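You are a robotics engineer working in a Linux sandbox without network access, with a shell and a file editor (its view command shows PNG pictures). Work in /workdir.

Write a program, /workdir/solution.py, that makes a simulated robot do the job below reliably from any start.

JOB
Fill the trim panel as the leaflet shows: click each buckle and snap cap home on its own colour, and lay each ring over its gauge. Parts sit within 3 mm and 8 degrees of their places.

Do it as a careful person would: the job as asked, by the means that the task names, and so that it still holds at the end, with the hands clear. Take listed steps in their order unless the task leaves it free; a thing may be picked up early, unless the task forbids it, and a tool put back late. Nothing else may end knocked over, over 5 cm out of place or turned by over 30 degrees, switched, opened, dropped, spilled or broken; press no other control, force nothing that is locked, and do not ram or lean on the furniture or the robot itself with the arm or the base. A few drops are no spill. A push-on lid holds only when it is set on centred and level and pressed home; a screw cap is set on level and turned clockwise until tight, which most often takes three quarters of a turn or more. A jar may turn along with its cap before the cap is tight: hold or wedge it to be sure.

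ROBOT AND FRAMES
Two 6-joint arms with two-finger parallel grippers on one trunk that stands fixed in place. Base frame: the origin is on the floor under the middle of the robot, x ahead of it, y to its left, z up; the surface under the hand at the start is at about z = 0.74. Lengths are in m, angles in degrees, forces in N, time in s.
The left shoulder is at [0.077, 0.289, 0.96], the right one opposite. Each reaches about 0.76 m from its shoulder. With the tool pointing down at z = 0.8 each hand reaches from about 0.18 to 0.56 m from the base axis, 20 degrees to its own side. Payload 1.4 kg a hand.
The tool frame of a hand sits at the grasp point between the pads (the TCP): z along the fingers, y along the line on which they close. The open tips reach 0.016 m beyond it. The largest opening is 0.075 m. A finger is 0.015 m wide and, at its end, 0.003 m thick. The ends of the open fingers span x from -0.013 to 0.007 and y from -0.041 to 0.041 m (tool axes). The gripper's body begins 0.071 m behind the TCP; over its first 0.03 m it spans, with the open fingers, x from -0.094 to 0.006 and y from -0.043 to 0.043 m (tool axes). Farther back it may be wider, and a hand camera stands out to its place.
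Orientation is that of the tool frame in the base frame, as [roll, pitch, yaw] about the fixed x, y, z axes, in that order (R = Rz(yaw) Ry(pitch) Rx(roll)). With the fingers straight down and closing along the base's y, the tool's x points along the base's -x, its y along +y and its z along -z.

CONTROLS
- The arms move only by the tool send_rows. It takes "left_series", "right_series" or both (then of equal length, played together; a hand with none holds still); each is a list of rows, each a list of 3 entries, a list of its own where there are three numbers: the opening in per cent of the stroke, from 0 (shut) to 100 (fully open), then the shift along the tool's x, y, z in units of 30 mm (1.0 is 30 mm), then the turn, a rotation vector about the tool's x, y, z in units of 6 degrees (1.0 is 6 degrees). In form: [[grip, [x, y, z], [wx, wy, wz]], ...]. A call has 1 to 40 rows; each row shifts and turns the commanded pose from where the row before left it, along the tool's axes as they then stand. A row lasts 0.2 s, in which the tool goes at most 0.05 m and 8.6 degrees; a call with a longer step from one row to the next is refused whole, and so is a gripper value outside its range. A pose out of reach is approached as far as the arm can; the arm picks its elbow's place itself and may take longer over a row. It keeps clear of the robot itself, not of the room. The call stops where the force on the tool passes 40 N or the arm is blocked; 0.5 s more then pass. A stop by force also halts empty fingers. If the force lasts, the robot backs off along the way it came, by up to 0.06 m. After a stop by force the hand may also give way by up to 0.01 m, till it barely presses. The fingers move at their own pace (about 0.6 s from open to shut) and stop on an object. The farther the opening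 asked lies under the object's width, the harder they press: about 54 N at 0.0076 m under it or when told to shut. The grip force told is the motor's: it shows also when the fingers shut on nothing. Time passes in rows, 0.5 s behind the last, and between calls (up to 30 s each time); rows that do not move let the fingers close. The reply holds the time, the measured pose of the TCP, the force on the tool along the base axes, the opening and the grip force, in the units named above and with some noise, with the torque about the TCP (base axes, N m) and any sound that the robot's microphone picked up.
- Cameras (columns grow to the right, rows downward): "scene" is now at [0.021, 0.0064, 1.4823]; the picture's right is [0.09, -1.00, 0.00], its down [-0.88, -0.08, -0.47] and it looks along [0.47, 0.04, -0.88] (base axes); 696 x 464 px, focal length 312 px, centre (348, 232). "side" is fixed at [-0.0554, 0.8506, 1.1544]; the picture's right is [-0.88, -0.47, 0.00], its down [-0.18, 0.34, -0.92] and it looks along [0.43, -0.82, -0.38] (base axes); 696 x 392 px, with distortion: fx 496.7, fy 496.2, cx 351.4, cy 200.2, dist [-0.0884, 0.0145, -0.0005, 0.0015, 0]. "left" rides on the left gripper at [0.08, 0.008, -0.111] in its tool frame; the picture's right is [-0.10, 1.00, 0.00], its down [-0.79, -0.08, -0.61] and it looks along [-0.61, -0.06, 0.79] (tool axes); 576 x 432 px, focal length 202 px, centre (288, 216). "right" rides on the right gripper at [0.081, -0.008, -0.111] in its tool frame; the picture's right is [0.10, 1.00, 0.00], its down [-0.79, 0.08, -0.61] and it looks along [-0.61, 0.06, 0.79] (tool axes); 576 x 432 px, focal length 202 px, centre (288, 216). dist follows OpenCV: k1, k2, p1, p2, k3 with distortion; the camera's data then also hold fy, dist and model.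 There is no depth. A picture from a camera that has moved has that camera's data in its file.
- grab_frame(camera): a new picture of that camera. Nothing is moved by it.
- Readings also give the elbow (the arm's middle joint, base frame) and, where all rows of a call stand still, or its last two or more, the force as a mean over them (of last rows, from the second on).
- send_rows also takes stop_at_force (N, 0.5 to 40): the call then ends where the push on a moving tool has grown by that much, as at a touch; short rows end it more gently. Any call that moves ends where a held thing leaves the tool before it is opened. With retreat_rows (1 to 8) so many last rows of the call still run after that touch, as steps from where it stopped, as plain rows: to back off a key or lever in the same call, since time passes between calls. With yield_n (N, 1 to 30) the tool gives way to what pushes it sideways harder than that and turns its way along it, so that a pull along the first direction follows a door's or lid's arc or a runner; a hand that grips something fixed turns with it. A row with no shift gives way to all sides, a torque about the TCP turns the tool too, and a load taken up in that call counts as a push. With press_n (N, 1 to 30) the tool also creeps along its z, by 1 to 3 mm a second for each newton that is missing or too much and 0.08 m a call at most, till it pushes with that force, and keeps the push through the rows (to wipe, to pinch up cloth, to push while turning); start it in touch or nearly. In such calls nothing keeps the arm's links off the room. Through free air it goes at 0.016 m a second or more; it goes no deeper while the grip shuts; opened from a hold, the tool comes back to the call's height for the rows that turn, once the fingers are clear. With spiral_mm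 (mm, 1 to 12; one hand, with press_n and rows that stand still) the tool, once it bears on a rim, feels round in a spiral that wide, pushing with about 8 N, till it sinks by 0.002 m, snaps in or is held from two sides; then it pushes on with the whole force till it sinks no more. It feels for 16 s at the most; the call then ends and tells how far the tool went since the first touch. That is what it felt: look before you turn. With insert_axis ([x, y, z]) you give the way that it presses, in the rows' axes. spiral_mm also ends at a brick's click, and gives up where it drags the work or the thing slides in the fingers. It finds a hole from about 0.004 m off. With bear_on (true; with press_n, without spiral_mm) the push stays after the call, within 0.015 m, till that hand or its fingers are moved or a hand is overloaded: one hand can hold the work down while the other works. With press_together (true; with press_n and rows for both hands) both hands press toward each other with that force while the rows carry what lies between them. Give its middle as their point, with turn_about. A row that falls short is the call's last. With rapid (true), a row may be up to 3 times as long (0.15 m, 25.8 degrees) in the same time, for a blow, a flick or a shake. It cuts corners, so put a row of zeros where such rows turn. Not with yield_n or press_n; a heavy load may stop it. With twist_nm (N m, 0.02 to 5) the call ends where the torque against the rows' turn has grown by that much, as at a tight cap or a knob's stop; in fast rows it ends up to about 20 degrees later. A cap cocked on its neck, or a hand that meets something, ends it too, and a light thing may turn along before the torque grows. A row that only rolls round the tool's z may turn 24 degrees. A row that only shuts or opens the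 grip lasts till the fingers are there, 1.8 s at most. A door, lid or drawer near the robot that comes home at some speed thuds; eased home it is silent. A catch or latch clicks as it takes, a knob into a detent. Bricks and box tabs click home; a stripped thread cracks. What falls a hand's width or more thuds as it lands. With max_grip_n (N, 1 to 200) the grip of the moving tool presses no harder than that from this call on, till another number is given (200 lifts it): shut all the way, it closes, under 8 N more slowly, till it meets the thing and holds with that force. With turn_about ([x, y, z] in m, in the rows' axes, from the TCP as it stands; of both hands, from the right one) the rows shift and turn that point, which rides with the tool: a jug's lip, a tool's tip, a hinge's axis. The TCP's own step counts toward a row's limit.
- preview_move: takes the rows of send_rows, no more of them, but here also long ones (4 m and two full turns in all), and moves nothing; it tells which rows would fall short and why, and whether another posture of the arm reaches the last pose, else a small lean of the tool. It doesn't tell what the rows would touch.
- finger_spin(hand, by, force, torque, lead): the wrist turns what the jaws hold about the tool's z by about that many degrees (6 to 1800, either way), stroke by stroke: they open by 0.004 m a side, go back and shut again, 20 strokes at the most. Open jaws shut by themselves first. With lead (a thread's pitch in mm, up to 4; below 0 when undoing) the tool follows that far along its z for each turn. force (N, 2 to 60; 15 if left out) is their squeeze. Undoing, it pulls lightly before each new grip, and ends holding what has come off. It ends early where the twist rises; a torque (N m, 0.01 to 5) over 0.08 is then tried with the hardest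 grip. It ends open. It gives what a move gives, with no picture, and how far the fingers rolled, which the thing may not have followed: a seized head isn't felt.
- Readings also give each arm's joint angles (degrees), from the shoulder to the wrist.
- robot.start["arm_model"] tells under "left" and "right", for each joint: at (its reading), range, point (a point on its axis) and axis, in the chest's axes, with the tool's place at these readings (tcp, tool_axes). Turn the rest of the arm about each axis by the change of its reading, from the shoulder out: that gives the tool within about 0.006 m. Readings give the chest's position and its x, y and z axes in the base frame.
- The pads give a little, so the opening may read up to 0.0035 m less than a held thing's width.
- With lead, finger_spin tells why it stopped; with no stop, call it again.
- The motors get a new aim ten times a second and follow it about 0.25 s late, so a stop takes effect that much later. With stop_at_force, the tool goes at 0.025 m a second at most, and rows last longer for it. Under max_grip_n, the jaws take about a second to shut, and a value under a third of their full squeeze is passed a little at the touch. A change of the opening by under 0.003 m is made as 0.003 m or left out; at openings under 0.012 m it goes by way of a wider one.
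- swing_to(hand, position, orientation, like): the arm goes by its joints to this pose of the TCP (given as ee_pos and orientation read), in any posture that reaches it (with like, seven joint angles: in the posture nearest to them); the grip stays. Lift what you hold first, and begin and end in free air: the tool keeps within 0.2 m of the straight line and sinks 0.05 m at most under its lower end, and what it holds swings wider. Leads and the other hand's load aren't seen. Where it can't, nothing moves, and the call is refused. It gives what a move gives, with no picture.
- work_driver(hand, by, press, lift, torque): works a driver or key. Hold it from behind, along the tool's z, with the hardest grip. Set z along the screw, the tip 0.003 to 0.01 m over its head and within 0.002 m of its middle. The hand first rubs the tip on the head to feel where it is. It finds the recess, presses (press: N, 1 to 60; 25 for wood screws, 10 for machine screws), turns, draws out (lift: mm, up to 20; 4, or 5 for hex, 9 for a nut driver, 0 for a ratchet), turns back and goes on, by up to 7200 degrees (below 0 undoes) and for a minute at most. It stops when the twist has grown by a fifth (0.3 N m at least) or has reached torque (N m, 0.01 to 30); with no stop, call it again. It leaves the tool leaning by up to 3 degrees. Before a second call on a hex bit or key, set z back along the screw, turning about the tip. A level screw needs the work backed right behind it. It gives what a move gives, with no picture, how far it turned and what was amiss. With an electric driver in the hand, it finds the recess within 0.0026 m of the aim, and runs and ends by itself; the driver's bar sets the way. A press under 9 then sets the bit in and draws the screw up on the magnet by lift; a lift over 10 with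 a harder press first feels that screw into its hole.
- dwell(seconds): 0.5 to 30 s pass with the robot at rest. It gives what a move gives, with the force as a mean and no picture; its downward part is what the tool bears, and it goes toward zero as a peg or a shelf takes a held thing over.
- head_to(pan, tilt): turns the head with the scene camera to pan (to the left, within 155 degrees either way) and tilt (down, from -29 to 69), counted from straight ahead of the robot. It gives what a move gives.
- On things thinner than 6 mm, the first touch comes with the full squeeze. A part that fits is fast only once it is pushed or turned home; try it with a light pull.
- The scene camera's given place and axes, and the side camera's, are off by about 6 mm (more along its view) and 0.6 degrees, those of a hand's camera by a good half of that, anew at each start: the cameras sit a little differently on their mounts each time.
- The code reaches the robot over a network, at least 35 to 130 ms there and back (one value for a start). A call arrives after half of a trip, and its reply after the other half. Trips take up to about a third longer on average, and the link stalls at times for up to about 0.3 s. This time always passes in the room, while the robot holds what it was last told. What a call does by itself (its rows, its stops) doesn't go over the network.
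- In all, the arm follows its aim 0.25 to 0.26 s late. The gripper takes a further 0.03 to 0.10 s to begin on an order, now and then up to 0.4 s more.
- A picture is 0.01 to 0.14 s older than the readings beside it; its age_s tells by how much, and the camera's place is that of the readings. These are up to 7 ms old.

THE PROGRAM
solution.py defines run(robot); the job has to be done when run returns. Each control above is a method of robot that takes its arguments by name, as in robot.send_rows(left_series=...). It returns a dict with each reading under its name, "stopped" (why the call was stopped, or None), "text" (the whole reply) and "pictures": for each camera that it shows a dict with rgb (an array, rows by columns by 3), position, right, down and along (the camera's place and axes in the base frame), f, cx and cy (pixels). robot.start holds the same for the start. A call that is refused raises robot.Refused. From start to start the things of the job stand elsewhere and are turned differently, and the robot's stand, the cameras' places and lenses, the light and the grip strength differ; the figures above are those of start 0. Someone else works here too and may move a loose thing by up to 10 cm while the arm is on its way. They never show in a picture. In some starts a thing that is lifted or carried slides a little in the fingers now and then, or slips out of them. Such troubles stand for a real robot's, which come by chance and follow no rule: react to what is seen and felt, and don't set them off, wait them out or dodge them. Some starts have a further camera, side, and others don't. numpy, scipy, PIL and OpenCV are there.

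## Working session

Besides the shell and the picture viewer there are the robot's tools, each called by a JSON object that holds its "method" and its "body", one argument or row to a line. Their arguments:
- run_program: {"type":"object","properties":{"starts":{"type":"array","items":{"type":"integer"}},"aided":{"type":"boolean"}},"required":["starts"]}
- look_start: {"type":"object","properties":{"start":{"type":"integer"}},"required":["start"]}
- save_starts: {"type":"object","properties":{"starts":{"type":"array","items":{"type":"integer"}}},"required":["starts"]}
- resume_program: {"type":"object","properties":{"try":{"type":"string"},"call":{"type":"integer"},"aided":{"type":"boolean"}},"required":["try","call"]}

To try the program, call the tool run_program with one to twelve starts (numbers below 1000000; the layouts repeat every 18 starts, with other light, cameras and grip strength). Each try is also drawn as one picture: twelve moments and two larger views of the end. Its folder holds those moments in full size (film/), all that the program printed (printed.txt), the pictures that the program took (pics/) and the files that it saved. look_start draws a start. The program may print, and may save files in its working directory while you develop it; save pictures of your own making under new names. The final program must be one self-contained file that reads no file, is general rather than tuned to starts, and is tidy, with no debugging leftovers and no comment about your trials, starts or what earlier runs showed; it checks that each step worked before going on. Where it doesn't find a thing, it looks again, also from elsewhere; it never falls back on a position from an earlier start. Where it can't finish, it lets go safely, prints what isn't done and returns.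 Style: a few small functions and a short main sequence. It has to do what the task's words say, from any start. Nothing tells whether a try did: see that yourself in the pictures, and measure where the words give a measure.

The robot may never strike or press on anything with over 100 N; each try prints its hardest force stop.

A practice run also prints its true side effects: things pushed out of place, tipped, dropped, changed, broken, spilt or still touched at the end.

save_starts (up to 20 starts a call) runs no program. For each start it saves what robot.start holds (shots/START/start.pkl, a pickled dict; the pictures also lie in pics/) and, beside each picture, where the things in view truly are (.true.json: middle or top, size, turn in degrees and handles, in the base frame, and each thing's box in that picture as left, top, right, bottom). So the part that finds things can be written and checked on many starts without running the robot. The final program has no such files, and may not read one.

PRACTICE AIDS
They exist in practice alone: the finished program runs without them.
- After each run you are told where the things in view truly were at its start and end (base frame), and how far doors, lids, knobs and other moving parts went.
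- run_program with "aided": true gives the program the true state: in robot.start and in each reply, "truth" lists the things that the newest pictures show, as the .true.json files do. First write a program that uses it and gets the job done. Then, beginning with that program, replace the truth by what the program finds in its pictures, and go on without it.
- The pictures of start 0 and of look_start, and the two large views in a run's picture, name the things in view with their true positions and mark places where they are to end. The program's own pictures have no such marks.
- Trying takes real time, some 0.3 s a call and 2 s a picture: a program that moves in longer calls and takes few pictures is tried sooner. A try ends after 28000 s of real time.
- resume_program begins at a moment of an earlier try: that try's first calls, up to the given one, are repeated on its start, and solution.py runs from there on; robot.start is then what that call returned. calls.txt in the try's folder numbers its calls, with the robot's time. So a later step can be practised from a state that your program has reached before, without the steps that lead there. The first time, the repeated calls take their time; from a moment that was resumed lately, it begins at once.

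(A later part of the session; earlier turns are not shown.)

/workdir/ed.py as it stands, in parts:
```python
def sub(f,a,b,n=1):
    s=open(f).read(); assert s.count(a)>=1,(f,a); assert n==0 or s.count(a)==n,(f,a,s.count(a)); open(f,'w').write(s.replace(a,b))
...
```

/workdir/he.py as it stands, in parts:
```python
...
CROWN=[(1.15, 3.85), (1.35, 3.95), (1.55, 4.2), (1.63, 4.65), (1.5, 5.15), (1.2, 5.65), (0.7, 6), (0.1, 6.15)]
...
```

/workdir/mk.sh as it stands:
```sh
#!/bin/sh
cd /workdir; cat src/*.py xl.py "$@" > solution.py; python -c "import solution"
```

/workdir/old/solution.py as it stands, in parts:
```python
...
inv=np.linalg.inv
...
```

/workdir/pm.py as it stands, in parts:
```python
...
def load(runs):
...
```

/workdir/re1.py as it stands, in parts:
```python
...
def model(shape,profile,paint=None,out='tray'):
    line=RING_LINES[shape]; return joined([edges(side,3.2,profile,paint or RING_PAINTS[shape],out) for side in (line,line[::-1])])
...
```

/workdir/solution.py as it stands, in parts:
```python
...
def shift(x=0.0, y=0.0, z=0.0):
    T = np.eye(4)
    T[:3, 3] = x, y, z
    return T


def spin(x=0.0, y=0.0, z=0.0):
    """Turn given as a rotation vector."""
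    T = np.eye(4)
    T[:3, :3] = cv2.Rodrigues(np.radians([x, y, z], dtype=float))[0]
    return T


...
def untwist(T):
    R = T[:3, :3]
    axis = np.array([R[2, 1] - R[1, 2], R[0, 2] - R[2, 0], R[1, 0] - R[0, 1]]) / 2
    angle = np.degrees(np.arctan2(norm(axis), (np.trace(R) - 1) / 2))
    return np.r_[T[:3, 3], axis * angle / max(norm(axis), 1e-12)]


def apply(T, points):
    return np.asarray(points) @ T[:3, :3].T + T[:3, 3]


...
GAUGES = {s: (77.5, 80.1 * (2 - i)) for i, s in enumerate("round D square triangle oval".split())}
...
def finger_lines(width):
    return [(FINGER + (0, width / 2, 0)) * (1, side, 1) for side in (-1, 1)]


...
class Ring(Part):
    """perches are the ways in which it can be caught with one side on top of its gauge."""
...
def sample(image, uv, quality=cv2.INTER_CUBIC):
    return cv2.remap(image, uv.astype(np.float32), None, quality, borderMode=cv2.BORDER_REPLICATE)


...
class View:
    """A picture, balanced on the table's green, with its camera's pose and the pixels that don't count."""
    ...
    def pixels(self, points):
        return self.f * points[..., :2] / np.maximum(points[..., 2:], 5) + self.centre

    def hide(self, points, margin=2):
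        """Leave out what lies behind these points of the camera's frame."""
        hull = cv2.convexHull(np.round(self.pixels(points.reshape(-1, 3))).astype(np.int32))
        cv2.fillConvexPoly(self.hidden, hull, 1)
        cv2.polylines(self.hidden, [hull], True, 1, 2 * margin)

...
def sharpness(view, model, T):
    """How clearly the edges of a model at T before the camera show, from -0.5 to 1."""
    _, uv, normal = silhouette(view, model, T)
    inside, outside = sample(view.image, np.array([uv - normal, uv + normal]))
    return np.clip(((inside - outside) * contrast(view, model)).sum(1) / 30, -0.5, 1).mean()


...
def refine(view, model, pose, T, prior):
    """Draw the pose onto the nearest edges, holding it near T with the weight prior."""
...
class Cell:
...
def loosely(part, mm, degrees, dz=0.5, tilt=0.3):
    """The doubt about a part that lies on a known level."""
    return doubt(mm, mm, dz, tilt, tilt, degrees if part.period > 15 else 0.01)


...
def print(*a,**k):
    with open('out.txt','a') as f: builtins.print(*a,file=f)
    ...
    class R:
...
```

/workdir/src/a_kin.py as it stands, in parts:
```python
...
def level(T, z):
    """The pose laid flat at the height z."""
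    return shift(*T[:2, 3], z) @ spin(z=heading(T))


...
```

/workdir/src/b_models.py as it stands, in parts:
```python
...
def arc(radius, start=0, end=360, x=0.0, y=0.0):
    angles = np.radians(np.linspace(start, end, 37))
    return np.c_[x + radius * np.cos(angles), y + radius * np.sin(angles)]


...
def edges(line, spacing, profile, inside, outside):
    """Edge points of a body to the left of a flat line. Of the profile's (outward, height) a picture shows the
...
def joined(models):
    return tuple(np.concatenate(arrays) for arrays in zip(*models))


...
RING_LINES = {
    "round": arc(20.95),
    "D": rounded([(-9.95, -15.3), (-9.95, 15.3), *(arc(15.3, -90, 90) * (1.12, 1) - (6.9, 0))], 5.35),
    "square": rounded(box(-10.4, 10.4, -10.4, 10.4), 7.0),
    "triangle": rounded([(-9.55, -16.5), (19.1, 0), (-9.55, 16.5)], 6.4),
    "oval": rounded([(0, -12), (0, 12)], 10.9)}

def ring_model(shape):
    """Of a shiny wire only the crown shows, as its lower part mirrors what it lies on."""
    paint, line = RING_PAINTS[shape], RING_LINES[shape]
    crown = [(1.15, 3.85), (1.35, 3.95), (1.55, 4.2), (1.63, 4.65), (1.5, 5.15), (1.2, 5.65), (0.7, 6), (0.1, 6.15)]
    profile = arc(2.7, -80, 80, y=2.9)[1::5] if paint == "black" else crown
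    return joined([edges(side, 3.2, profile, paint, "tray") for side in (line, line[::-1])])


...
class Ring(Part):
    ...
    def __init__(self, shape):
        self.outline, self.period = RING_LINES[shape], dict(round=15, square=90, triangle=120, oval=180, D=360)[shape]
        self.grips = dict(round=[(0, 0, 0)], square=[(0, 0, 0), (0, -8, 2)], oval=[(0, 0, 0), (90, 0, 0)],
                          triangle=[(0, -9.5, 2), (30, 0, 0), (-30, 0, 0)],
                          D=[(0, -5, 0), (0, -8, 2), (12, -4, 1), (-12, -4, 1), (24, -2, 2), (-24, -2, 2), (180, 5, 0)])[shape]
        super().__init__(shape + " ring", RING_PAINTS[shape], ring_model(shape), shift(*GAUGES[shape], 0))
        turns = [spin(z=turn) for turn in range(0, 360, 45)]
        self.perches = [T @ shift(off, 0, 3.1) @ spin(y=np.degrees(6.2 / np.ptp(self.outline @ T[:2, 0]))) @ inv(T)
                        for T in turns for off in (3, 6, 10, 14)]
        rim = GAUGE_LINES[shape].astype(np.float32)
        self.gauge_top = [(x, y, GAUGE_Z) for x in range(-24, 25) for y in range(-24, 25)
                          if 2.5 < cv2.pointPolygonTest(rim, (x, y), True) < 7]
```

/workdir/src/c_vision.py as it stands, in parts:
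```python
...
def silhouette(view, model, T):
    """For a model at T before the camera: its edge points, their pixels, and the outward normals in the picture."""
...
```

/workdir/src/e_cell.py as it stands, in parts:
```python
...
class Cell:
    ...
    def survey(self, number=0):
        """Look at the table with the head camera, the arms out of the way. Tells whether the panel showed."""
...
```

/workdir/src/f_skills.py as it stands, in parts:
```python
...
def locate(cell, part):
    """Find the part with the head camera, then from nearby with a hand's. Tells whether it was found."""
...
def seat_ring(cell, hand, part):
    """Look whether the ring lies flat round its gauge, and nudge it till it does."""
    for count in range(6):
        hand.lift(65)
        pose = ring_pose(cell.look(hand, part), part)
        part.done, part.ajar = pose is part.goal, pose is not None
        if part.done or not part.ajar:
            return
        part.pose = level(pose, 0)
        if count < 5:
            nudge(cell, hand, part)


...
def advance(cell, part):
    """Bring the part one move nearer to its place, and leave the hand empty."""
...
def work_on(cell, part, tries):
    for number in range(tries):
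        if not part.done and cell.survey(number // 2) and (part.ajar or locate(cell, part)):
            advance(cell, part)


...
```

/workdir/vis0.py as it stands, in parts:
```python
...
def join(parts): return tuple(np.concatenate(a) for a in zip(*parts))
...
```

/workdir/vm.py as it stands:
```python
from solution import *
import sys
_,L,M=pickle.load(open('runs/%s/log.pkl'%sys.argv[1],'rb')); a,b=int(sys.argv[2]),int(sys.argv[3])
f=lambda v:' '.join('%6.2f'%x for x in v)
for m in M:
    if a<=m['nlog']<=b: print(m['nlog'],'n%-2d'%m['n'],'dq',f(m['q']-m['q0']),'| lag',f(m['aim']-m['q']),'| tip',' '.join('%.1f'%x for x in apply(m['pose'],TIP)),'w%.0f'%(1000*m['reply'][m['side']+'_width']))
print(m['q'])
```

```bash
cd /workdir; python vm.py 038_start80 53 56; python - <<'E'
from solution import *
_,L,M=pickle.load(open('runs/038_start80/log.pkl','rb'))
for m in M:
    if 316<=m['call']<=322: print(m['call'],m['q0'],m['q'],m['aim'],m['reply']['text'][:400] if m['call']==320 else '')
_,L,M=pickle.load(open('runs/038_start72/log.pkl','rb')); ims=[]
for i in (70,72,74,76,78,80,len(L)-1):
    l=L[i]; v=View(l['pic'],l['pose']); c=v.pixels(apply(inv(v.pose),[*GAUGES['square'],3])); h=40; c=np.clip(c,h,np.array([576,432])-h).astype(int)
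    ims.append(cv2.resize(l['pic']['rgb'][c[1]-h:c[1]+h,c[0]-h:c[0]+h,::-1],(320,320),interpolation=cv2.INTER_CUBIC)[::-1,::-1].copy())
for i,l in enumerate(L):
    if l['tag']==('home','square ring') and i>80:
        v=View(l['pic'],l['pose']); c=v.pixels(apply(inv(v.pose),[*GAUGES['square'],3])); h=40; c=np.clip(c,h,np.array([576,432])-h).astype(int)
        ims[-1]=cv2.resize(l['pic']['rgb'][c[1]-h:c[1]+h,c[0]-h:c[0]+h,::-1],(320,320),interpolation=cv2.INTER_CUBIC)[::-1,::-1].copy()
ims+=[ims[0]*0]; cv2.imwrite('v/a.png',np.vstack([np.hstack(ims[:4]),np.hstack(ims[4:])]))
E
```

```text
53 n2  dq   0.09   3.11  -4.40   2.39   0.08   0.01 | lag  -0.09  -0.24   4.10  -2.39  -0.08  -0.01 | tip 68.5 5.5 1.1 w40
53 n1  dq  -0.04  -0.26   2.26  -3.78   0.29  -0.09 | lag  -0.05   2.44   1.84   1.39  -0.36   0.08 | tip 73.3 6.6 -3.1 w40
53 n1  dq   0.01   1.32  -1.71   1.24  -0.08   0.09 | lag  -0.01  -1.37   1.41  -1.24   0.08  -0.09 | tip 71.5 5.9 -8.0 w40
53 n1  dq   0.07  -1.76   3.02  -2.80   0.10  -0.00 | lag  -0.07   0.39  -1.61   1.56  -0.02  -0.09 | tip 74.7 8.6 -2.8 w54
53 n3  dq   0.07  -3.59  -1.07   0.14  -0.08   0.09 | lag  -0.07  -2.10   0.77  -0.14   0.08  -0.09 | tip 87.8 16.6 45.4 w54
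53 n2  dq  -0.04  -0.86  -3.63   1.79  -0.01   0.00 | lag   0.04  -2.99   3.33  -1.79   0.01  -0.00 | tip 95.2 20.2 77.2 w54
54 n6  dq  -5.71 -13.69  29.72 -21.13 -25.01 -23.20 | lag  -0.52   1.58  -1.53   2.11  -1.45  -0.98 | tip 96.9 10.7 77.1 w0
54 n1  dq   0.02  -0.14   0.77  -0.11   0.10   0.00 | lag  -0.02   0.14  -0.77   0.11  -0.10  -0.00 | tip 94.6 9.9 73.4 w75
55 n2  dq  -0.09   5.40  -3.21   3.09  -0.40  -0.40 | lag  -0.65   1.51  -1.92   0.98  -1.16  -0.65 | tip 85.8 6.4 29.1 w0
55 n1  dq  -0.08   1.36  -0.16   0.02  -0.21   0.00 | lag  -0.57   1.81  -1.75   0.96  -0.95  -0.65 | tip 82.4 4.7 14.3 w0
56 n2  dq   0.03  -0.30   0.51  -0.36  -0.41   0.00 | lag  -0.03   0.25  -0.81   0.06   0.04  -0.00 | tip 82.1 4.4 15.2 w0
56 n2  dq  -0.02  -0.03   0.02  -0.30  -0.10   0.10 | lag  -0.01   0.27  -0.83  -0.15   0.10  -0.10 | tip 83.0 4.9 16.2 w0
56 n2  dq   0.01   0.70   0.16  -0.00  -0.00  -0.10 | lag  -0.01   1.95  -0.46   0.00   0.00   0.10 | tip 80.6 4.1 9.2 w0
56 n1  dq   0.02   0.17  -0.09   0.09   0.09   0.00 | lag  -0.03   2.03  -0.38  -0.09  -0.09   0.10 | tip 79.9 4.1 7.2 w0
56 n10 dq  -1.07  -6.71  14.04  -7.05  -0.78  -0.50 | lag  -0.48  -2.29   0.87  -0.52  -0.64  -0.52 | tip 62.8 -13.6 3.7 w0
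56 n3  dq   0.04  -2.70  -0.24   0.05   0.09   0.00 | lag  -0.04  -2.37  -0.06  -0.05  -0.09  -0.00 | tip 71.0 -9.9 34.2 w0
56 n1  dq   0.06  -0.03   0.07   0.08   0.01  -0.00 | lag  -0.10  -2.35  -0.13  -0.13  -0.10   0.00 | tip 70.5 -9.4 34.0 w75
56 n3  dq   0.03  -2.65   0.02  -0.29  -0.01   0.10 | lag  -0.03  -2.08  -0.32   0.29   0.01  -0.10 | tip 77.9 -6.0 64.9 w75
[-62.    0.2 105.   74.8   0.6   0.6]
316 [27.5 87.6  8.3 42.5 26.4 24.2] [27.6 85.8 11.3 39.7 26.5 24.2] [27.5 86.2  9.7 41.3 26.5 24.1] 
317 [27.6 85.8 11.3 39.7 26.5 24.2] [27.7 82.2 10.3 39.9 26.4 24.3] [27.6 80.1 11.  39.7 26.5 24.2] 
318 [27.7 82.2 10.3 39.9 26.4 24.3] [27.6 81.4  6.6 41.7 26.4 24.3] [27.7 78.4 10.  39.9 26.4 24.3] 
320 [27.6 81.4  6.6 41.7 26.4 24.3] [21.9 67.7 36.3 20.5  1.4  1.1] [21.4 69.3 34.8 22.7 -0.1  0.1] time_s: 441.4
left_ee_pos: [0.1608, 0.4905, 0.9162]
left_orientation: [179.9, 0.0, -117.7]
left_wrist_force: [0.4, -0.6, 0.3]
left_wrist_torque: [0.0, 0.03, 0.01]
left_width: 0.0597
left_gripper_force: 0.0
left_joint angles: [-62.1, -0.8, 0.0, 120.0, 60.7, 90.1, 0.2]
left_elbow: [0.068, 0.3139, 1.2239]
right_ee_pos: [0.6938, -0.0484, 0.8266]
right_orientation: [179.9, 55.4, -159.9]
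right_wrist_for
321 [21.9 67.7 36.3 20.5  1.4  1.1] [21.9 67.5 37.1 20.4  1.5  1.1] [21.9 67.7 36.3 20.5  1.4  1.1] 
```

View /workdir/v/a.png

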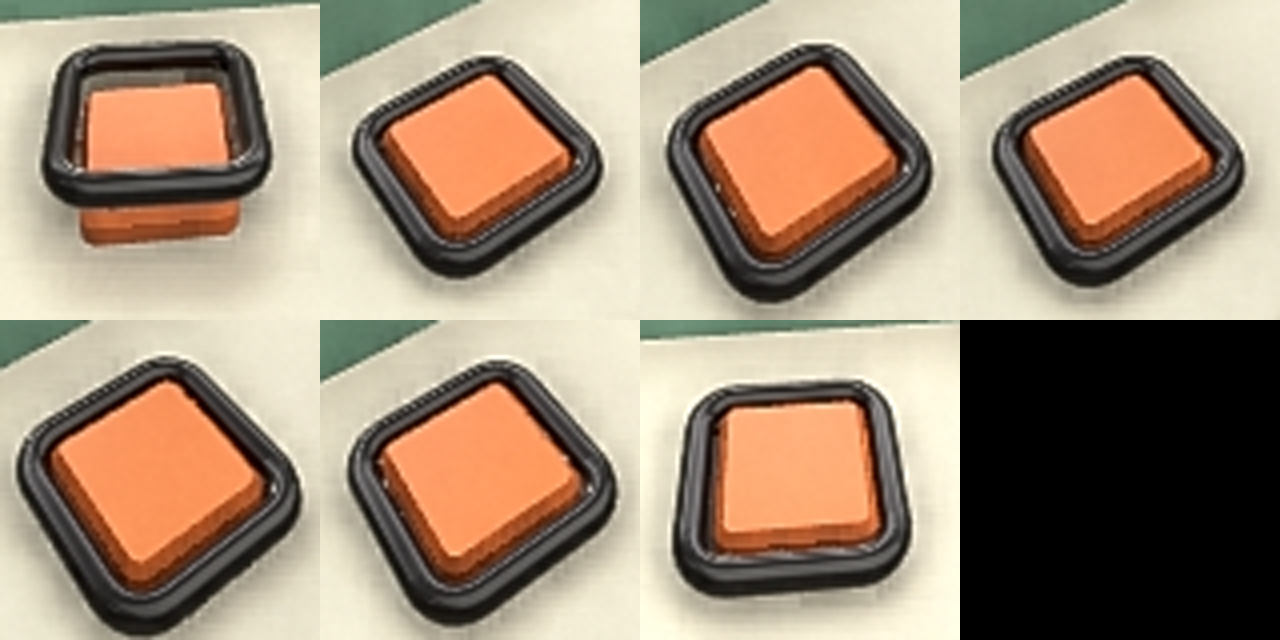

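```bash
cd /workdir; cat hs.py; cat he3.py
```

```text
# verification samples -> home.pkl
from solution import *
import glob,re
NM=dict(round='round ring',D='d-shaped ring',square='square ring',triangle='triangle ring',oval='oval ring')
PT={0:(445,50),1:(545,-100),6:(595,-50),8:(595,-50),9:(595,-100),13:(595,-50),15:(595,50),16:(545,100)}
S=[]
for d in sorted(glob.glob('runs/037_start*')):
    _,L,M=pickle.load(open(d+'/log.pkl','rb')); P=PT[int(d.split('start')[1])%18]
    for i,l in enumerate(L):
        if l['tag']:
            s=l['tag'][1].split()[0]; t=[t for t in l['pic']['truth'] if t['name']==NM[s]]
            if not t: print('none',d,i); continue
            t=t[0]; c=1000*np.array(t['centre'])-(*P,748); yaw=t['yaw']+90
            T=shift(*c[:2],c[2]-2.8)@spin(z=yaw)@shift(-dict(triangle=4.3).get(s,0))
            S.append(dict(run=d[-2:],i=i,shape=s,z=l['tag'][2],T=T,off=T[:3,3]-(*GAUGES[s],0),yaw=yaw,tilt=t['tilt'],home=c[2]<4.2 and t['tilt']<2,l={k:l[k] for k in('pose','mount','width')},pic={**l['pic'],'truth':None},ps=l['fits'][0][2]))
pickle.dump(S,open('home.pkl','wb')); print(len(S),sum(s['home'] for s in S))
for sh in GAUGES: print(sh,' '.join('(%.0f,%.0f,t%d)'%(*s['off'][:2],s['tilt']) for s in S if s['shape']==sh and s['z']==70 and not s['home']))
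# first, level attempts: tip height against outcome
R=[]
for d in sorted(glob.glob('runs/037_start*')):
    for b in open(d+'/out.txt').read().split('== ')[1:]:
        if 'TRULY' in b:
            m=re.findall(r'lower \[(.*?)\] tip (\S+)',b)[-1]; o=np.array(m[0].split(),float)
            if abs(o[4])<3.5 and 'AJAR' not in b: R.append(('TRULY True' in b,float(m[1]),o[2],b[:3],norm(o[:2])))
for k in (True,False): print(k,' '.join('%s:%.1f/%.1f'%(r[3],r[1],r[4]) for r in sorted(R) if r[0]==k))
from he import *
O=pickle.load(open('he2.pkl','rb'))
def res(o): return o[1] or o[0]
for w in (0,.3,.6,1):
    print('w',w)
    for sh in GAUGES:
        line=''
        for zs in ((30,),(70,),(30,70)):
            H=[];P=[];E=[]
            for k in range(0,len(S),3):
                s=S[k]
                if s['shape']!=sh: continue
                rs=[res(O[k+j]) for j in range(3) if S[k+j]['z'] in zs]
                sc=sum(r[:,0]+w*r[:,1] for r,_ in rs)/len(rs); top=min(t for _,t in rs); mg=sc[0]-sc[1:].max()
                if s['home']: H.append(mg)
                else:
                    if top>0.97: P.append(mg)
                    b=1+sc[1:].argmax(); E.append(norm(np.mean([r[b,2:4] for r,_ in rs],0)-s['off'][:2]))
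            line+=' | H %3d..%3d P(%d) %3d err %.1f/%4.1f'%(100*min(H),100*np.median(H),len(P),100*max(P+[-.99]),np.median(E),max(E))
        print('%-8s'%sh,line)
```

```bash
cd /workdir; cat > hs2.py <<'E'
# add samples of later runs -> home2.pkl
from solution import *
import glob,re,sys
NM=dict(round='round ring',D='d-shaped ring',square='square ring',triangle='triangle ring',oval='oval ring')
S=[s for s in pickle.load(open('home.pkl','rb')) if s['z']==70]
for d in sorted(sum([glob.glob('runs/%s_start*'%r) for r in sys.argv[1:]],[])):
    _,L,M=pickle.load(open(d+'/log.pkl','rb'))
    ck=sorted(glob.glob(d+'/ck*'))[0]; p=pickle.load(open(ck,'rb'))['panel']; P=(round((p[0,3]-445)/50)*50+445,round(p[1,3]/50)*50)
    for i,l in enumerate(L):
        if l['tag']:
            s=l['tag'][1].split()[0]; t=[t for t in l['pic']['truth'] if t['name']==NM[s]]
            if not t: print('none',d,i); continue
            t=t[0]; c=1000*np.array(t['centre'])-(*P,748); yaw=t['yaw']+90
            T=shift(*c[:2],c[2]-2.8)@spin(z=yaw)@shift(-dict(triangle=4.3).get(s,0))
            S.append(dict(run=d.split('start')[1],i=i,shape=s,z=70,T=T,off=T[:3,3]-(*GAUGES[s],0),yaw=yaw,tilt=t['tilt'],home=c[2]<4.2 and t['tilt']<2,l={k:l[k] for k in('pose','mount','width')},pic={**l['pic'],'truth':None},ps=l['fits'][0][2]))
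pickle.dump(S,open('home2.pkl','wb')); print(len(S),sum(s['home'] for s in S))
E
python hs2.py 038; cat he.py; cat > he4.py <<'E'
from solution import *
S=pickle.load(open('home2.pkl','rb')); R={s:Ring(s) for s in GAUGES}; O=[]
def view_of(s):
    v=View(s['pic'],s['l']['pose'])
    for line in finger_lines(s['l']['width']): v.hide(apply(inv(s['l']['mount']),line),3)
    v.hidden[280:,130:460]=1; return v
if __name__=='__main__':
  for s in S:
    view=view_of(s); part=R[s['shape']]; gauge, fits = inv(view.pose) @ part.goal, []
    for seat in [np.eye(4), *part.perches]:
        slack = loosely(part, 1.2, 4, 0.4, 1.5) if seat[2, 3] else loosely(part, 1, 2.8, 0.4, 0.5)
        score, (pose, _, share) = refine(view, part.model, gauge @ seat, gauge @ seat, inv(slack))
        fits.append((score,sharpness(view, part.model, pose),share,*untwist(inv(gauge)@pose)))
    red, green, _ = sample(view.image, view.pixels(apply(gauge, part.gauge_top))[None])[0].T
    O.append((np.array(fits),np.mean(red > 1.22 * green + 3)))
  pickle.dump(O,open('he4.pkl','wb'))
  for sh in GAUGES:
    for home in (True,False):
        print(sh,home,' '.join('%s/%d:%d,%d'%(s['run'],s['i'],100*(lambda x:x[0]-x[1:].max())(f[:,0]+.35*f[:,1]),100*t) for s,(f,t) in zip(S,O) if s['shape']==sh and s['home']==home and ((lambda x:x[0]-x[1:].max())(f[:,0]+.35*f[:,1])<0.05 or t<0.98 if home else t>0.93)), sum(s['shape']==sh and s['home']==home for s in S))
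E
python he4.py
```

```text
227 124
from solution import *
import solution as so, collections, sys
S=pickle.load(open('home.pkl','rb')); R={s:Ring(s) for s in GAUGES}
def view_of(s):
    l=s['l']; v=View(s['pic'],l['pose'])
    for line in finger_lines(l['width']): v.hide(apply(inv(l['mount']),line),3)
    v.hidden[280:,130:460]=1; return v
CROWN=[(1.15, 3.85), (1.35, 3.95), (1.55, 4.2), (1.63, 4.65), (1.5, 5.15), (1.2, 5.65), (0.7, 6), (0.1, 6.15)]
def outer(shape,profile,inside=None,out='panel',sp=2.5): return edges(RING_LINES[shape],sp,profile,inside or RING_PAINTS[shape],out)
SIL=lambda r:arc(r,-80,80,y=2.8)[1::5]
def profile_plot():
    # mean colour across the outer silhouette of home rings, near and far side
    rows=[]
    for sh in GAUGES:
        for part in ('near','side','far'):
            acc=[]
            for s in S:
                if s['shape']!=sh or not s['home'] or s['z']!=70 or s['ps']<.7: continue
                v=view_of(s); T=inv(v.pose)@level(s['T'],0); pts,uv,n=silhouette(v,outer(sh,SIL(2.5)),T); scale=v.f/T[2,3]
                m={'near':n[:,1]<-.7,'side':abs(n[:,1])<.5,'far':n[:,1]>.7}[part]
                if m.any(): acc.append(sample(v.image,uv[m][:,None]+n[m][:,None]*(scale*np.arange(-6,4.1,.5))[:,None]).mean(0))
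            a=np.mean(acc,0); print('%-8s %-4s'%(sh,part),' '.join('%3d'%x for x in (a[:,2] if RING_PAINTS[sh]=='gold' else a.mean(1))))
if __name__=='__main__':
    print(' '*13,' '.join('%3.0f'%(10*x) for x in np.arange(-6,4.1,.5))); profile_plot()
round True  21
round False 54/20:-11,100 54/28:-28,100 54/35:-17,100 55/19:-59,100 55/31:-52,98 62/34:-66,100 63/27:-45,99 69/18:-28,93 72/27:-34,100 80/23:-51,100 88/28:-44,100 20
D True  22
D False 62/59:-49,95 69/44:-23,100 70/51:-20,100 72/42:-27,100 72/50:-47,100 78/45:-7,100 88/50:-29,100 16
square True 63/79:3,100 72/62:0,100 72/72:-4,100 72/74:-7,100 72/76:-13,100 72/78:-11,100 72/80:-9,100 72/86:2,100 73/51:3,100 73/58:-6,100 78/65:-3,100 78/78:3,100 80/58:-5,100 80/60:4,100 80/72:0,100 85/62:-13,100 85/73:-9,100 88/66:-8,100 88/75:-7,100 88/77:-2,100 36
square False 62/78:-61,93 63/88:-17,100 63/99:-9,100 63/112:-27,100 63/124:-9,100 69/79:-75,99 72/60:-67,95 78/63:-60,93 80/56:-37,100 30
triangle True 85/82:12,86 22
triangle False 54/105:-16,95 54/114:-20,97 69/112:-33,100 70/118:-16,98 70/129:-11,100 80/83:-55,99 80/92:-46,100 85/91:-32,99 88/106:-38,98 17
oval True  23
oval False 55/119:-71,98 60/120:-66,100 67/174:-40,100 70/149:-45,100 70/160:-35,100 78/113:-28,100 88/116:-20,100 20
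```

```bash
cd /workdir; cat > he5.py <<'E'
from he4 import *
line=RING_LINES['square']
for side,ln in (('outer',line),('inner',line[::-1])):
    m=edges(ln,2,arc(2.7,-80,80,y=2.9)[1::5],'black','tray')
    for part in ('near','side','far'):
      for corner in (0,1):
        acc=[]
        for s in S:
            if s['shape']!='square' or not s['home'] or s['ps']<.7: continue
            v=view_of(s); T=inv(v.pose)@level(s['T'],0); pts,uv,n=silhouette(v,m,T); scale=v.f/T[2,3]
            k={'near':n[:,1]<-.7,'side':abs(n[:,1])<.5,'far':n[:,1]>.7}[part]&((abs(pts[:,:2]).min(1)>11)==corner)
            if k.any(): acc.append(sample(v.image,uv[k][:,None]+n[k][:,None]*(scale*np.arange(-4,4.1,.5))[:,None]).mean(0))
        a=np.mean(acc,0); print('%-6s %-4s %d'%(side,part,corner),' '.join('%3d'%x for x in a[:,0]))
print(' '*13,' '.join('%3.0f'%(10*x) for x in np.arange(-4,4.1,.5)))
O=pickle.load(open('he4.pkl','rb'))
for s,(f,t) in zip(S,O):
    if s['shape']=='square' and (s['home'] or t>.96):
        b=1+(f[1:,0]+.35*f[1:,1]).argmax(); print(s['run'],s['i'],s['home'],'%.2f'%s['ps'],(100*f[0,:3]).round(),f[0,3:],(100*f[b,:3]).round(),f[b,3:],s['off'][:2],s['tilt'])
E
python he5.py | sed -E 's/ +/ /g' | awk 'NR<=13 || NR%2==0 || /False/'
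```

```text
outer near 0 54 40 27 23 24 25 39 74 113 129 131 134 138 145 153 160 166
outer near 1 52 38 27 24 24 26 36 70 111 132 137 140 145 151 158 166 173
outer side 0 69 72 81 86 75 57 49 59 94 134 156 162 164 166 169 173 177
outer side 1 63 66 68 64 58 51 46 56 90 133 163 173 173 174 177 180 183
outer far 0 205 179 149 128 114 93 65 46 57 99 159 189 185 181 180 178 176
outer far 1 161 134 107 91 87 79 62 55 66 105 166 193 190 187 186 186 185
inner near 0 87 109 125 142 168 198 212 213 214 214 214 213 213 213 213 213 212
inner near 1 71 83 88 93 111 136 158 174 184 190 194 198 201 202 203 204 204
inner side 0 73 85 85 78 75 75 66 57 69 97 120 141 159 170 176 191 212
inner side 1 58 64 67 71 74 74 69 63 67 78 93 109 126 138 143 148 156
inner far 0 34 49 63 68 63 52 52 70 83 84 91 105 126 144 152 153 154
inner far 1 38 52 62 63 56 49 57 77 85 81 83 94 116 137 147 149 150
 -40 -35 -30 -25 -20 -15 -10 -5 0 5 10 15 20 25 30 35 40
54 78 True 0.98 [76. 83. 76.] [-0.2 0.1 0.3 0.1 -0.3 -2.8] [68. 83. 74.] [-4.4 0.4 2.2 0.8 -5.9 -2.7] [-0.5 0. ] 0
55 79 True 0.83 [66. 75. 68.] [-0.2 0.3 0.5 0. -0.6 0.1] [59. 59. 60.] [-1.4 -3.3 3.1 5. -4.6 2.4] [-0.5 0. ] 0
60 77 True 0.60 [67. 62. 69.] [-0.8 -0.1 0.6 -0. -0.5 2.1] [57. 69. 65.] [-5.8 -0.6 2.3 -1. -4.5 0.7] [-0.5 0. ] 0
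63 79 True 0.62 [58. 64. 60.] [-1. 0.4 0.3 -0.1 -0.8 0.1] [49. 79. 54.] [-6.2 0.8 2.6 0.9 -5.6 -0.4] [-1.5 0. ] 0
63 88 False 0.83 [68. 47. 70.] [ 1.3 0.3 0.1 -0.6 -0. -3.7] [72. 87. 75.] [ -4.4 0.6 3.9 1. -12.2 4.9] [-4.5 0. ] 10
63 99 False 0.80 [73. 93. 81.] [ 1.7 -1.5 0.7 -0.3 -1.7 -1.2] [87. 81. 89.] [ -6.7 -0.4 3.8 -0.2 -11.3 -1.3] [-7.5 -1. ] 11
63 112 False 0.82 [64. 47. 66.] [ 1.1 -0.1 0.2 -0.4 0.1 -1.6] [83. 71. 85.] [ -5. 0.9 4. -0.1 -11.1 1. ] [-5.5 1. ] 11
63 124 False 0.54 [74. 91. 80.] [ 1.2 1.7 0.6 0.1 -1.2 -0.5] [87. 81. 90.] [ -6.7 1. 3.9 -0.3 -11.3 -1.5] [-7.5 1. ] 11
69 79 False 0.91 [42. 32. 42.] [ 0.4 -0. -0. -0.1 0.1 1.4] [95. 98. 98.] [ -0.5 4.3 4.1 -10.7 0.3 -4.8] [-0.5 4. ] 11
70 75 True 0.99 [75. 78. 76.] [-0.5 0.3 0.3 0.1 -0.5 -0.5] [63. 77. 68.] [-5.2 0.2 2.7 -0.9 -5.8 -1.2] [-0.5 0. ] 0
72 62 True 0.96 [62. 46. 62.] [ 0.1 -0.3 0.3 0.3 -0.1 2.7] [54. 68. 55.] [ -2.7 -2. 3.1 0.1 -11.4 -1.1] [-0.5 -1. ] 0
72 74 True 0.98 [80. 73. 82.] [-0.1 -0.2 0.6 -0.4 -1. 0.2] [83. 86. 89.] [ 0.7 0.3 2.6 -2. 7.5 -1.1] [-0.5 0. ] 0
72 78 True 0.98 [70. 72. 74.] [-0.3 -0.1 0.8 -0.6 -1. 0.1] [80. 75. 82.] [ 0.3 1.7 3.2 -5.8 8.1 -3.1] [-0.5 0. ] 0
72 86 True 0.99 [86. 65. 88.] [-0.2 0.5 0.6 -0. -0.4 -0.5] [75. 90. 79.] [ 0.7 0.5 2.8 -2.8 6. -1. ] [-0.5 0. ] 0
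73 58 True 0.93 [60. 68. 61.] [-0.6 -0.3 0.3 0.1 -0.5 2. ] [61. 83. 66.] [-5.4 -0.6 2.6 0.5 -5.4 3. ] [-0.5 -1. ] 0
78 65 True 0.91 [68. 58. 69.] [-0.6 -0.4 0.5 0.4 -0.3 -0.8] [72. 56. 72.] [ -2.8 -1.4 3.1 0.3 -11.4 -1.1] [-0.5 0. ] 0
78 78 True 0.88 [67. 56. 69.] [-0.7 -0.5 0.5 0.5 -0.4 -2.7] [60. 64. 61.] [-1.7 -1.1 3.3 0. -8.7 -0.9] [-0.5 -1. ] 0
80 56 False 0.88 [56. 46. 57.] [-0.3 1. 0.5 0.4 -0. 0.3] [85. 69. 86.] [ -5.9 -0.9 3.2 1. -11.5 -5.3] [-7.5 -2. ] 11
80 58 True 0.40 [43. 53. 44.] [ 0.8 0.2 0.3 0.2 -0.1 -0.7] [51. 44. 52.] [-2.3 -0.3 3.7 1.6 -9.8 -0.3] [-0.5 0. ] 0
80 72 True 0.91 [66. 56. 66.] [-0.5 0. 0.2 0.2 -0.3 -0. ] [63. 62. 64.] [ -5. -1.1 3.2 0.7 -10.1 -0.6] [-1.5 0. ] 0
85 64 True 0.68 [65. 52. 69.] [-0.7 -0.2 0.9 0.6 -0.8 0.2] [55. 56. 58.] [ -3. -0.4 2.9 -3.2 -10.7 -6.2] [-0.5 0. ] 0
85 75 True 0.75 [68. 42. 72.] [-1.4 -0.5 0.7 0.5 -1. 0.4] [57. 34. 57.] [ 0.2 -3. 3.3 10.4 -1. -1.4] [-1.5 0. ] 0
88 68 True 0.93 [84. 83. 86.] [ 0.3 -0.1 0.8 -0.3 -0.7 0.1] [81. 71. 84.] [-3.5 0.8 2.7 1.7 -7.4 1.8] [ 0.5 -1. ] 0
88 77 True 0.94 [80. 62. 84.] [-0.1 0.1 0.9 -0.6 -0.7 0.4] [81. 68. 82.] [-3.8 0.9 2.8 1.2 -7.4 2.5] [-0.5 0. ] 0
```

```bash
cd /workdir; cat > he6.py <<'E'
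from he4 import *
line=RING_LINES['square']; part=R['square']
SS=[s for s in S if s['shape']=='square']; V=[view_of(s) for s in SS]
def mk(r,y,inner,sp=3.2):
    pr=arc(r,-80,80,y=y)[1::5]
    return joined([edges(line,sp,pr,'black','tray')]+([edges(line[::-1],3.2,pr,'black',inner)] if inner else []))
for name,m in (('old',mk(2.7,2.9,'tray')),('up',mk(2.75,3.4,'tray')),('outer',mk(2.75,3.4,None,2.4)),('outer2',mk(2.7,2.9,None,2.4))):
    H=[];P=[];E=[]
    for s,view in zip(SS,V):
        gauge, fits = inv(view.pose) @ part.goal, []
        for seat in [np.eye(4), *part.perches]:
            slack = loosely(part, 1.2, 4, 0.4, 1.5) if seat[2, 3] else loosely(part, 1, 2.8, 0.4, 0.5)
            score, (pose, _, share) = refine(view, m, gauge @ seat, gauge @ seat, inv(slack))
            fits.append((score,sharpness(view, m, pose),share,*untwist(inv(gauge)@pose)))
        f=np.array(fits); x=f[:,0]+.35*f[:,1]; b=1+x[1:].argmax()
        (H if s['home'] else P).append((100*(x[0]-x[b]),100*f[0,2]))
        if not s['home']: E.append(norm(f[b,3:5]-s['off'][:2]))
    H,P=np.array(H),np.array(P)
    print(name,'H',np.sort(H[:,0])[:8].round(),'P',np.sort(P[:,0])[-6:].round(),'| share H',np.sort(H[:,1])[:6].round(),'P',np.sort(P[:,1])[-6:].round(),'err',np.sort(E)[-5:])
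E
python he6.py
```

```text
old H [-14. -13. -11. -10.  -9.  -9.  -7.  -7.] P [-30. -30. -27. -17. -10.  -9.] | share H [44. 60. 61. 61. 62. 64.] P [66. 68. 70. 76. 80. 81.] err [ 1.9  3.4  5.8 12.3 15.5]
up H [-13. -12. -12. -12. -12. -11. -10.  -8.] P [-27. -26. -24. -18. -17. -16.] | share H [44. 55. 60. 61. 62. 62.] P [68. 70. 71. 71. 81. 81.] err [ 1.7  1.8  1.8 14.  20.8]
outer H [10. 12. 12. 12. 12. 12. 13. 15.] P [-27. -26. -24. -14. -13.  -6.] | share H [ 74.  96.  98.  98. 100. 100.] P [72. 77. 77. 79. 89. 91.] err [ 1.5  1.9  2.   9.6 14.1]
outer2 H [-2.  6.  8.  9.  9.  9.  9.  9.] P [-34. -34. -27. -25. -24. -14.] | share H [ 68.  98.  98.  98. 100. 100.] P [74. 75. 79. 81. 85. 89.] err [ 1.8  4.7  6.3 10.2 14.5]
```

```bash
cd /workdir; cat > he6.py <<'E'
from he4 import *
from he import CROWN
for sh in GAUGES:
  line=RING_LINES[sh]; part=R[sh]
  SS=[s for s in S if s['shape']==sh]; V=[view_of(s) for s in SS]
  n=len(part.model[0])//2
  for name,m in (('old',part.model),('outer',tuple(a[:n] for a in part.model)),*([('o3',edges(line,3.2,arc(2.7,-80,80,y=3.2)[1::5],'black','tray'))] if sh=='square' else [])):
    H=[];P=[];E=[]
    for s,view in zip(SS,V):
        gauge, fits = inv(view.pose) @ part.goal, []
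        for seat in [np.eye(4), *part.perches]:
            slack = loosely(part, 1.2, 4, 0.4, 1.5) if seat[2, 3] else loosely(part, 1, 2.8, 0.4, 0.5)
            score, (pose, _, share) = refine(view, m, gauge @ seat, gauge @ seat, inv(slack))
            fits.append((score,sharpness(view, m, pose),share,*untwist(inv(gauge)@pose)))
        f=np.array(fits); x=f[:,0]+.35*f[:,1]; b=1+x[1:].argmax()
        (H if s['home'] else P).append((100*(x[0]-x[b]),100*f[0,2]))
        if not s['home']: E.append(norm(f[b,3:5]-s['off'][:2]))
    H,P=np.array(H),np.array(P)
    print(sh,name,'H',np.sort(H[:,0])[:6].round(),'P',np.sort(P[:,0])[-6:].round(),'| share H',np.sort(H[:,1])[:4].round(),'P',np.sort(P[:,1])[-4:].round(),'err',np.sort(E)[-3:])
E
python he6.py
```

```text
round old H [15. 18. 27. 28. 30. 32.] P [-39. -34. -28. -28. -17. -11.] | share H [70. 76. 76. 80.] P [66. 67. 67. 68.] err [1.5 1.6 1.6]
round outer H [13. 14. 23. 24. 26. 31.] P [-16. -12. -11.  -3.   6.   6.] | share H [66. 71. 73. 76.] P [78. 88. 88. 90.] err [1.6 1.7 2. ]
D old H [ 7. 12. 19. 20. 23. 23.] P [-27. -26. -25. -23. -20.  -8.] | share H [68. 68. 70. 70.] P [72. 76. 76. 80.] err [2.4 2.4 2.9]
D outer H [ 2.  4. 12. 14. 16. 23.] P [-20. -19. -17. -15. -14.  -2.] | share H [61. 61. 68. 71.] P [82. 84. 84. 87.] err [2.9 3.4 5. ]
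square old H [-14. -13. -11. -10.  -9.  -9.] P [-30. -30. -27. -17. -10.  -9.] | share H [44. 60. 61. 61.] P [70. 76. 80. 81.] err [ 5.8 12.3 15.5]
square outer H [-15.   5.   5.   8.   9.   9.] P [-32. -32. -29. -25. -15. -10.] | share H [62. 95. 95. 98.] P [75. 78. 85. 85.] err [ 5.3  7.5 15.7]
square o3 H [ 8.  9.  9.  9.  9. 10.] P [-34. -32. -30. -28. -24.  -6.] | share H [75. 95. 98. 98.] P [78. 78. 78. 78.] err [ 1.8  7.4 20.3]
triangle old H [ 7.  9. 10. 13. 13. 15.] P [-32. -27. -20. -16. -16. -12.] | share H [67. 69. 75. 77.] P [66. 69. 72. 72.] err [3.2 3.5 3.6]
triangle outer H [-6. -2. 11. 11. 13. 13.] P [-27. -26. -24. -22. -18. -14.] | share H [61. 64. 77. 80.] P [75. 75. 82. 82.] err [1.8 3.5 7.6]
oval old H [ 9. 10. 15. 17. 19. 20.] P [-35. -35. -31. -28. -26. -21.] | share H [74. 74. 74. 81.] P [71. 72. 74. 79.] err [2.3 2.6 4. ]
oval outer H [ 3. 11. 15. 17. 20. 21.] P [-22. -21. -21. -17. -17.  -8.] | share H [69. 72. 78. 81.] P [78. 83. 86. 89.] err [2.5 3.3 3.8]
```

```bash
cd /workdir; cat ed.py; python - <<'E'
from ed import *
sub('src/b_models.py','''def ring_model(shape):
    """Of a shiny wire only the crown shows, as its lower part mirrors what it lies on."""''','''def ring_model(shape, at_gauge=False):
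    """Of a shiny wire only the crown shows, as its lower part mirrors what it lies on. Round a gauge, a black wire's
    inner side is lost in shade."""''')
sub('src/b_models.py','''    profile = arc(2.7, -80, 80, y=2.9)[1::5] if paint == "black" else crown
    return joined([edges(side, 3.2, profile, paint, "tray") for side in (line, line[::-1])])''','''    profile = arc(2.7, -80, 80, y=3.15)[1::5] if paint == "black" else crown
    sides = [line] if at_gauge and paint == "black" else [line, line[::-1]]
    return joined([edges(side, 3.2, profile, paint, "tray") for side in sides])''')
sub('src/b_models.py','''        turns = [spin(z=turn) for turn in range(0, 360, 45)]
        self.perches''','''        self.laid_model, turns = ring_model(shape, True), [spin(z=turn) for turn in range(0, 360, 45)]
        self.perches''')
sub('src/f_skills.py','''refine(view, part.model, gauge @ seat, gauge @ seat, inv(slack))
        fits.append((score + 0.35 * sharpness(view, part.model, pose)''','''refine(view, part.laid_model, gauge @ seat, gauge @ seat, inv(slack))
        fits.append((score + 0.35 * sharpness(view, part.laid_model, pose)''')
sub('src/f_skills.py','''        part.done, part.ajar = pose is part.goal, pose is not None
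        if part.done or not part.ajar:
            return''','''        part.done, part.ajar = pose is part.goal, pose is not None and pose is not part.goal
        if not part.ajar:
            return''')
sub('src/f_skills.py','''        if not part.done and cell.survey(number // 2) and (part.ajar or locate(cell, part)):
            advance(cell, part)
''','''        if not part.done and cell.survey(number // 2) and (part.ajar or locate(cell, part)):
            advance(cell, part)
''')
E
./mk.sh
```

```text
def sub(f,a,b,n=1):
    s=open(f).read(); assert s.count(a)>=1,(f,a); assert n==0 or s.count(a)==n,(f,a,s.count(a)); open(f,'w').write(s.replace(a,b))
def between(f,a,b,new):
    s=open(f).read(); i=s.index(a); j=s.index(b,i); open(f,'w').write(s[:i]+new+s[j:])
```

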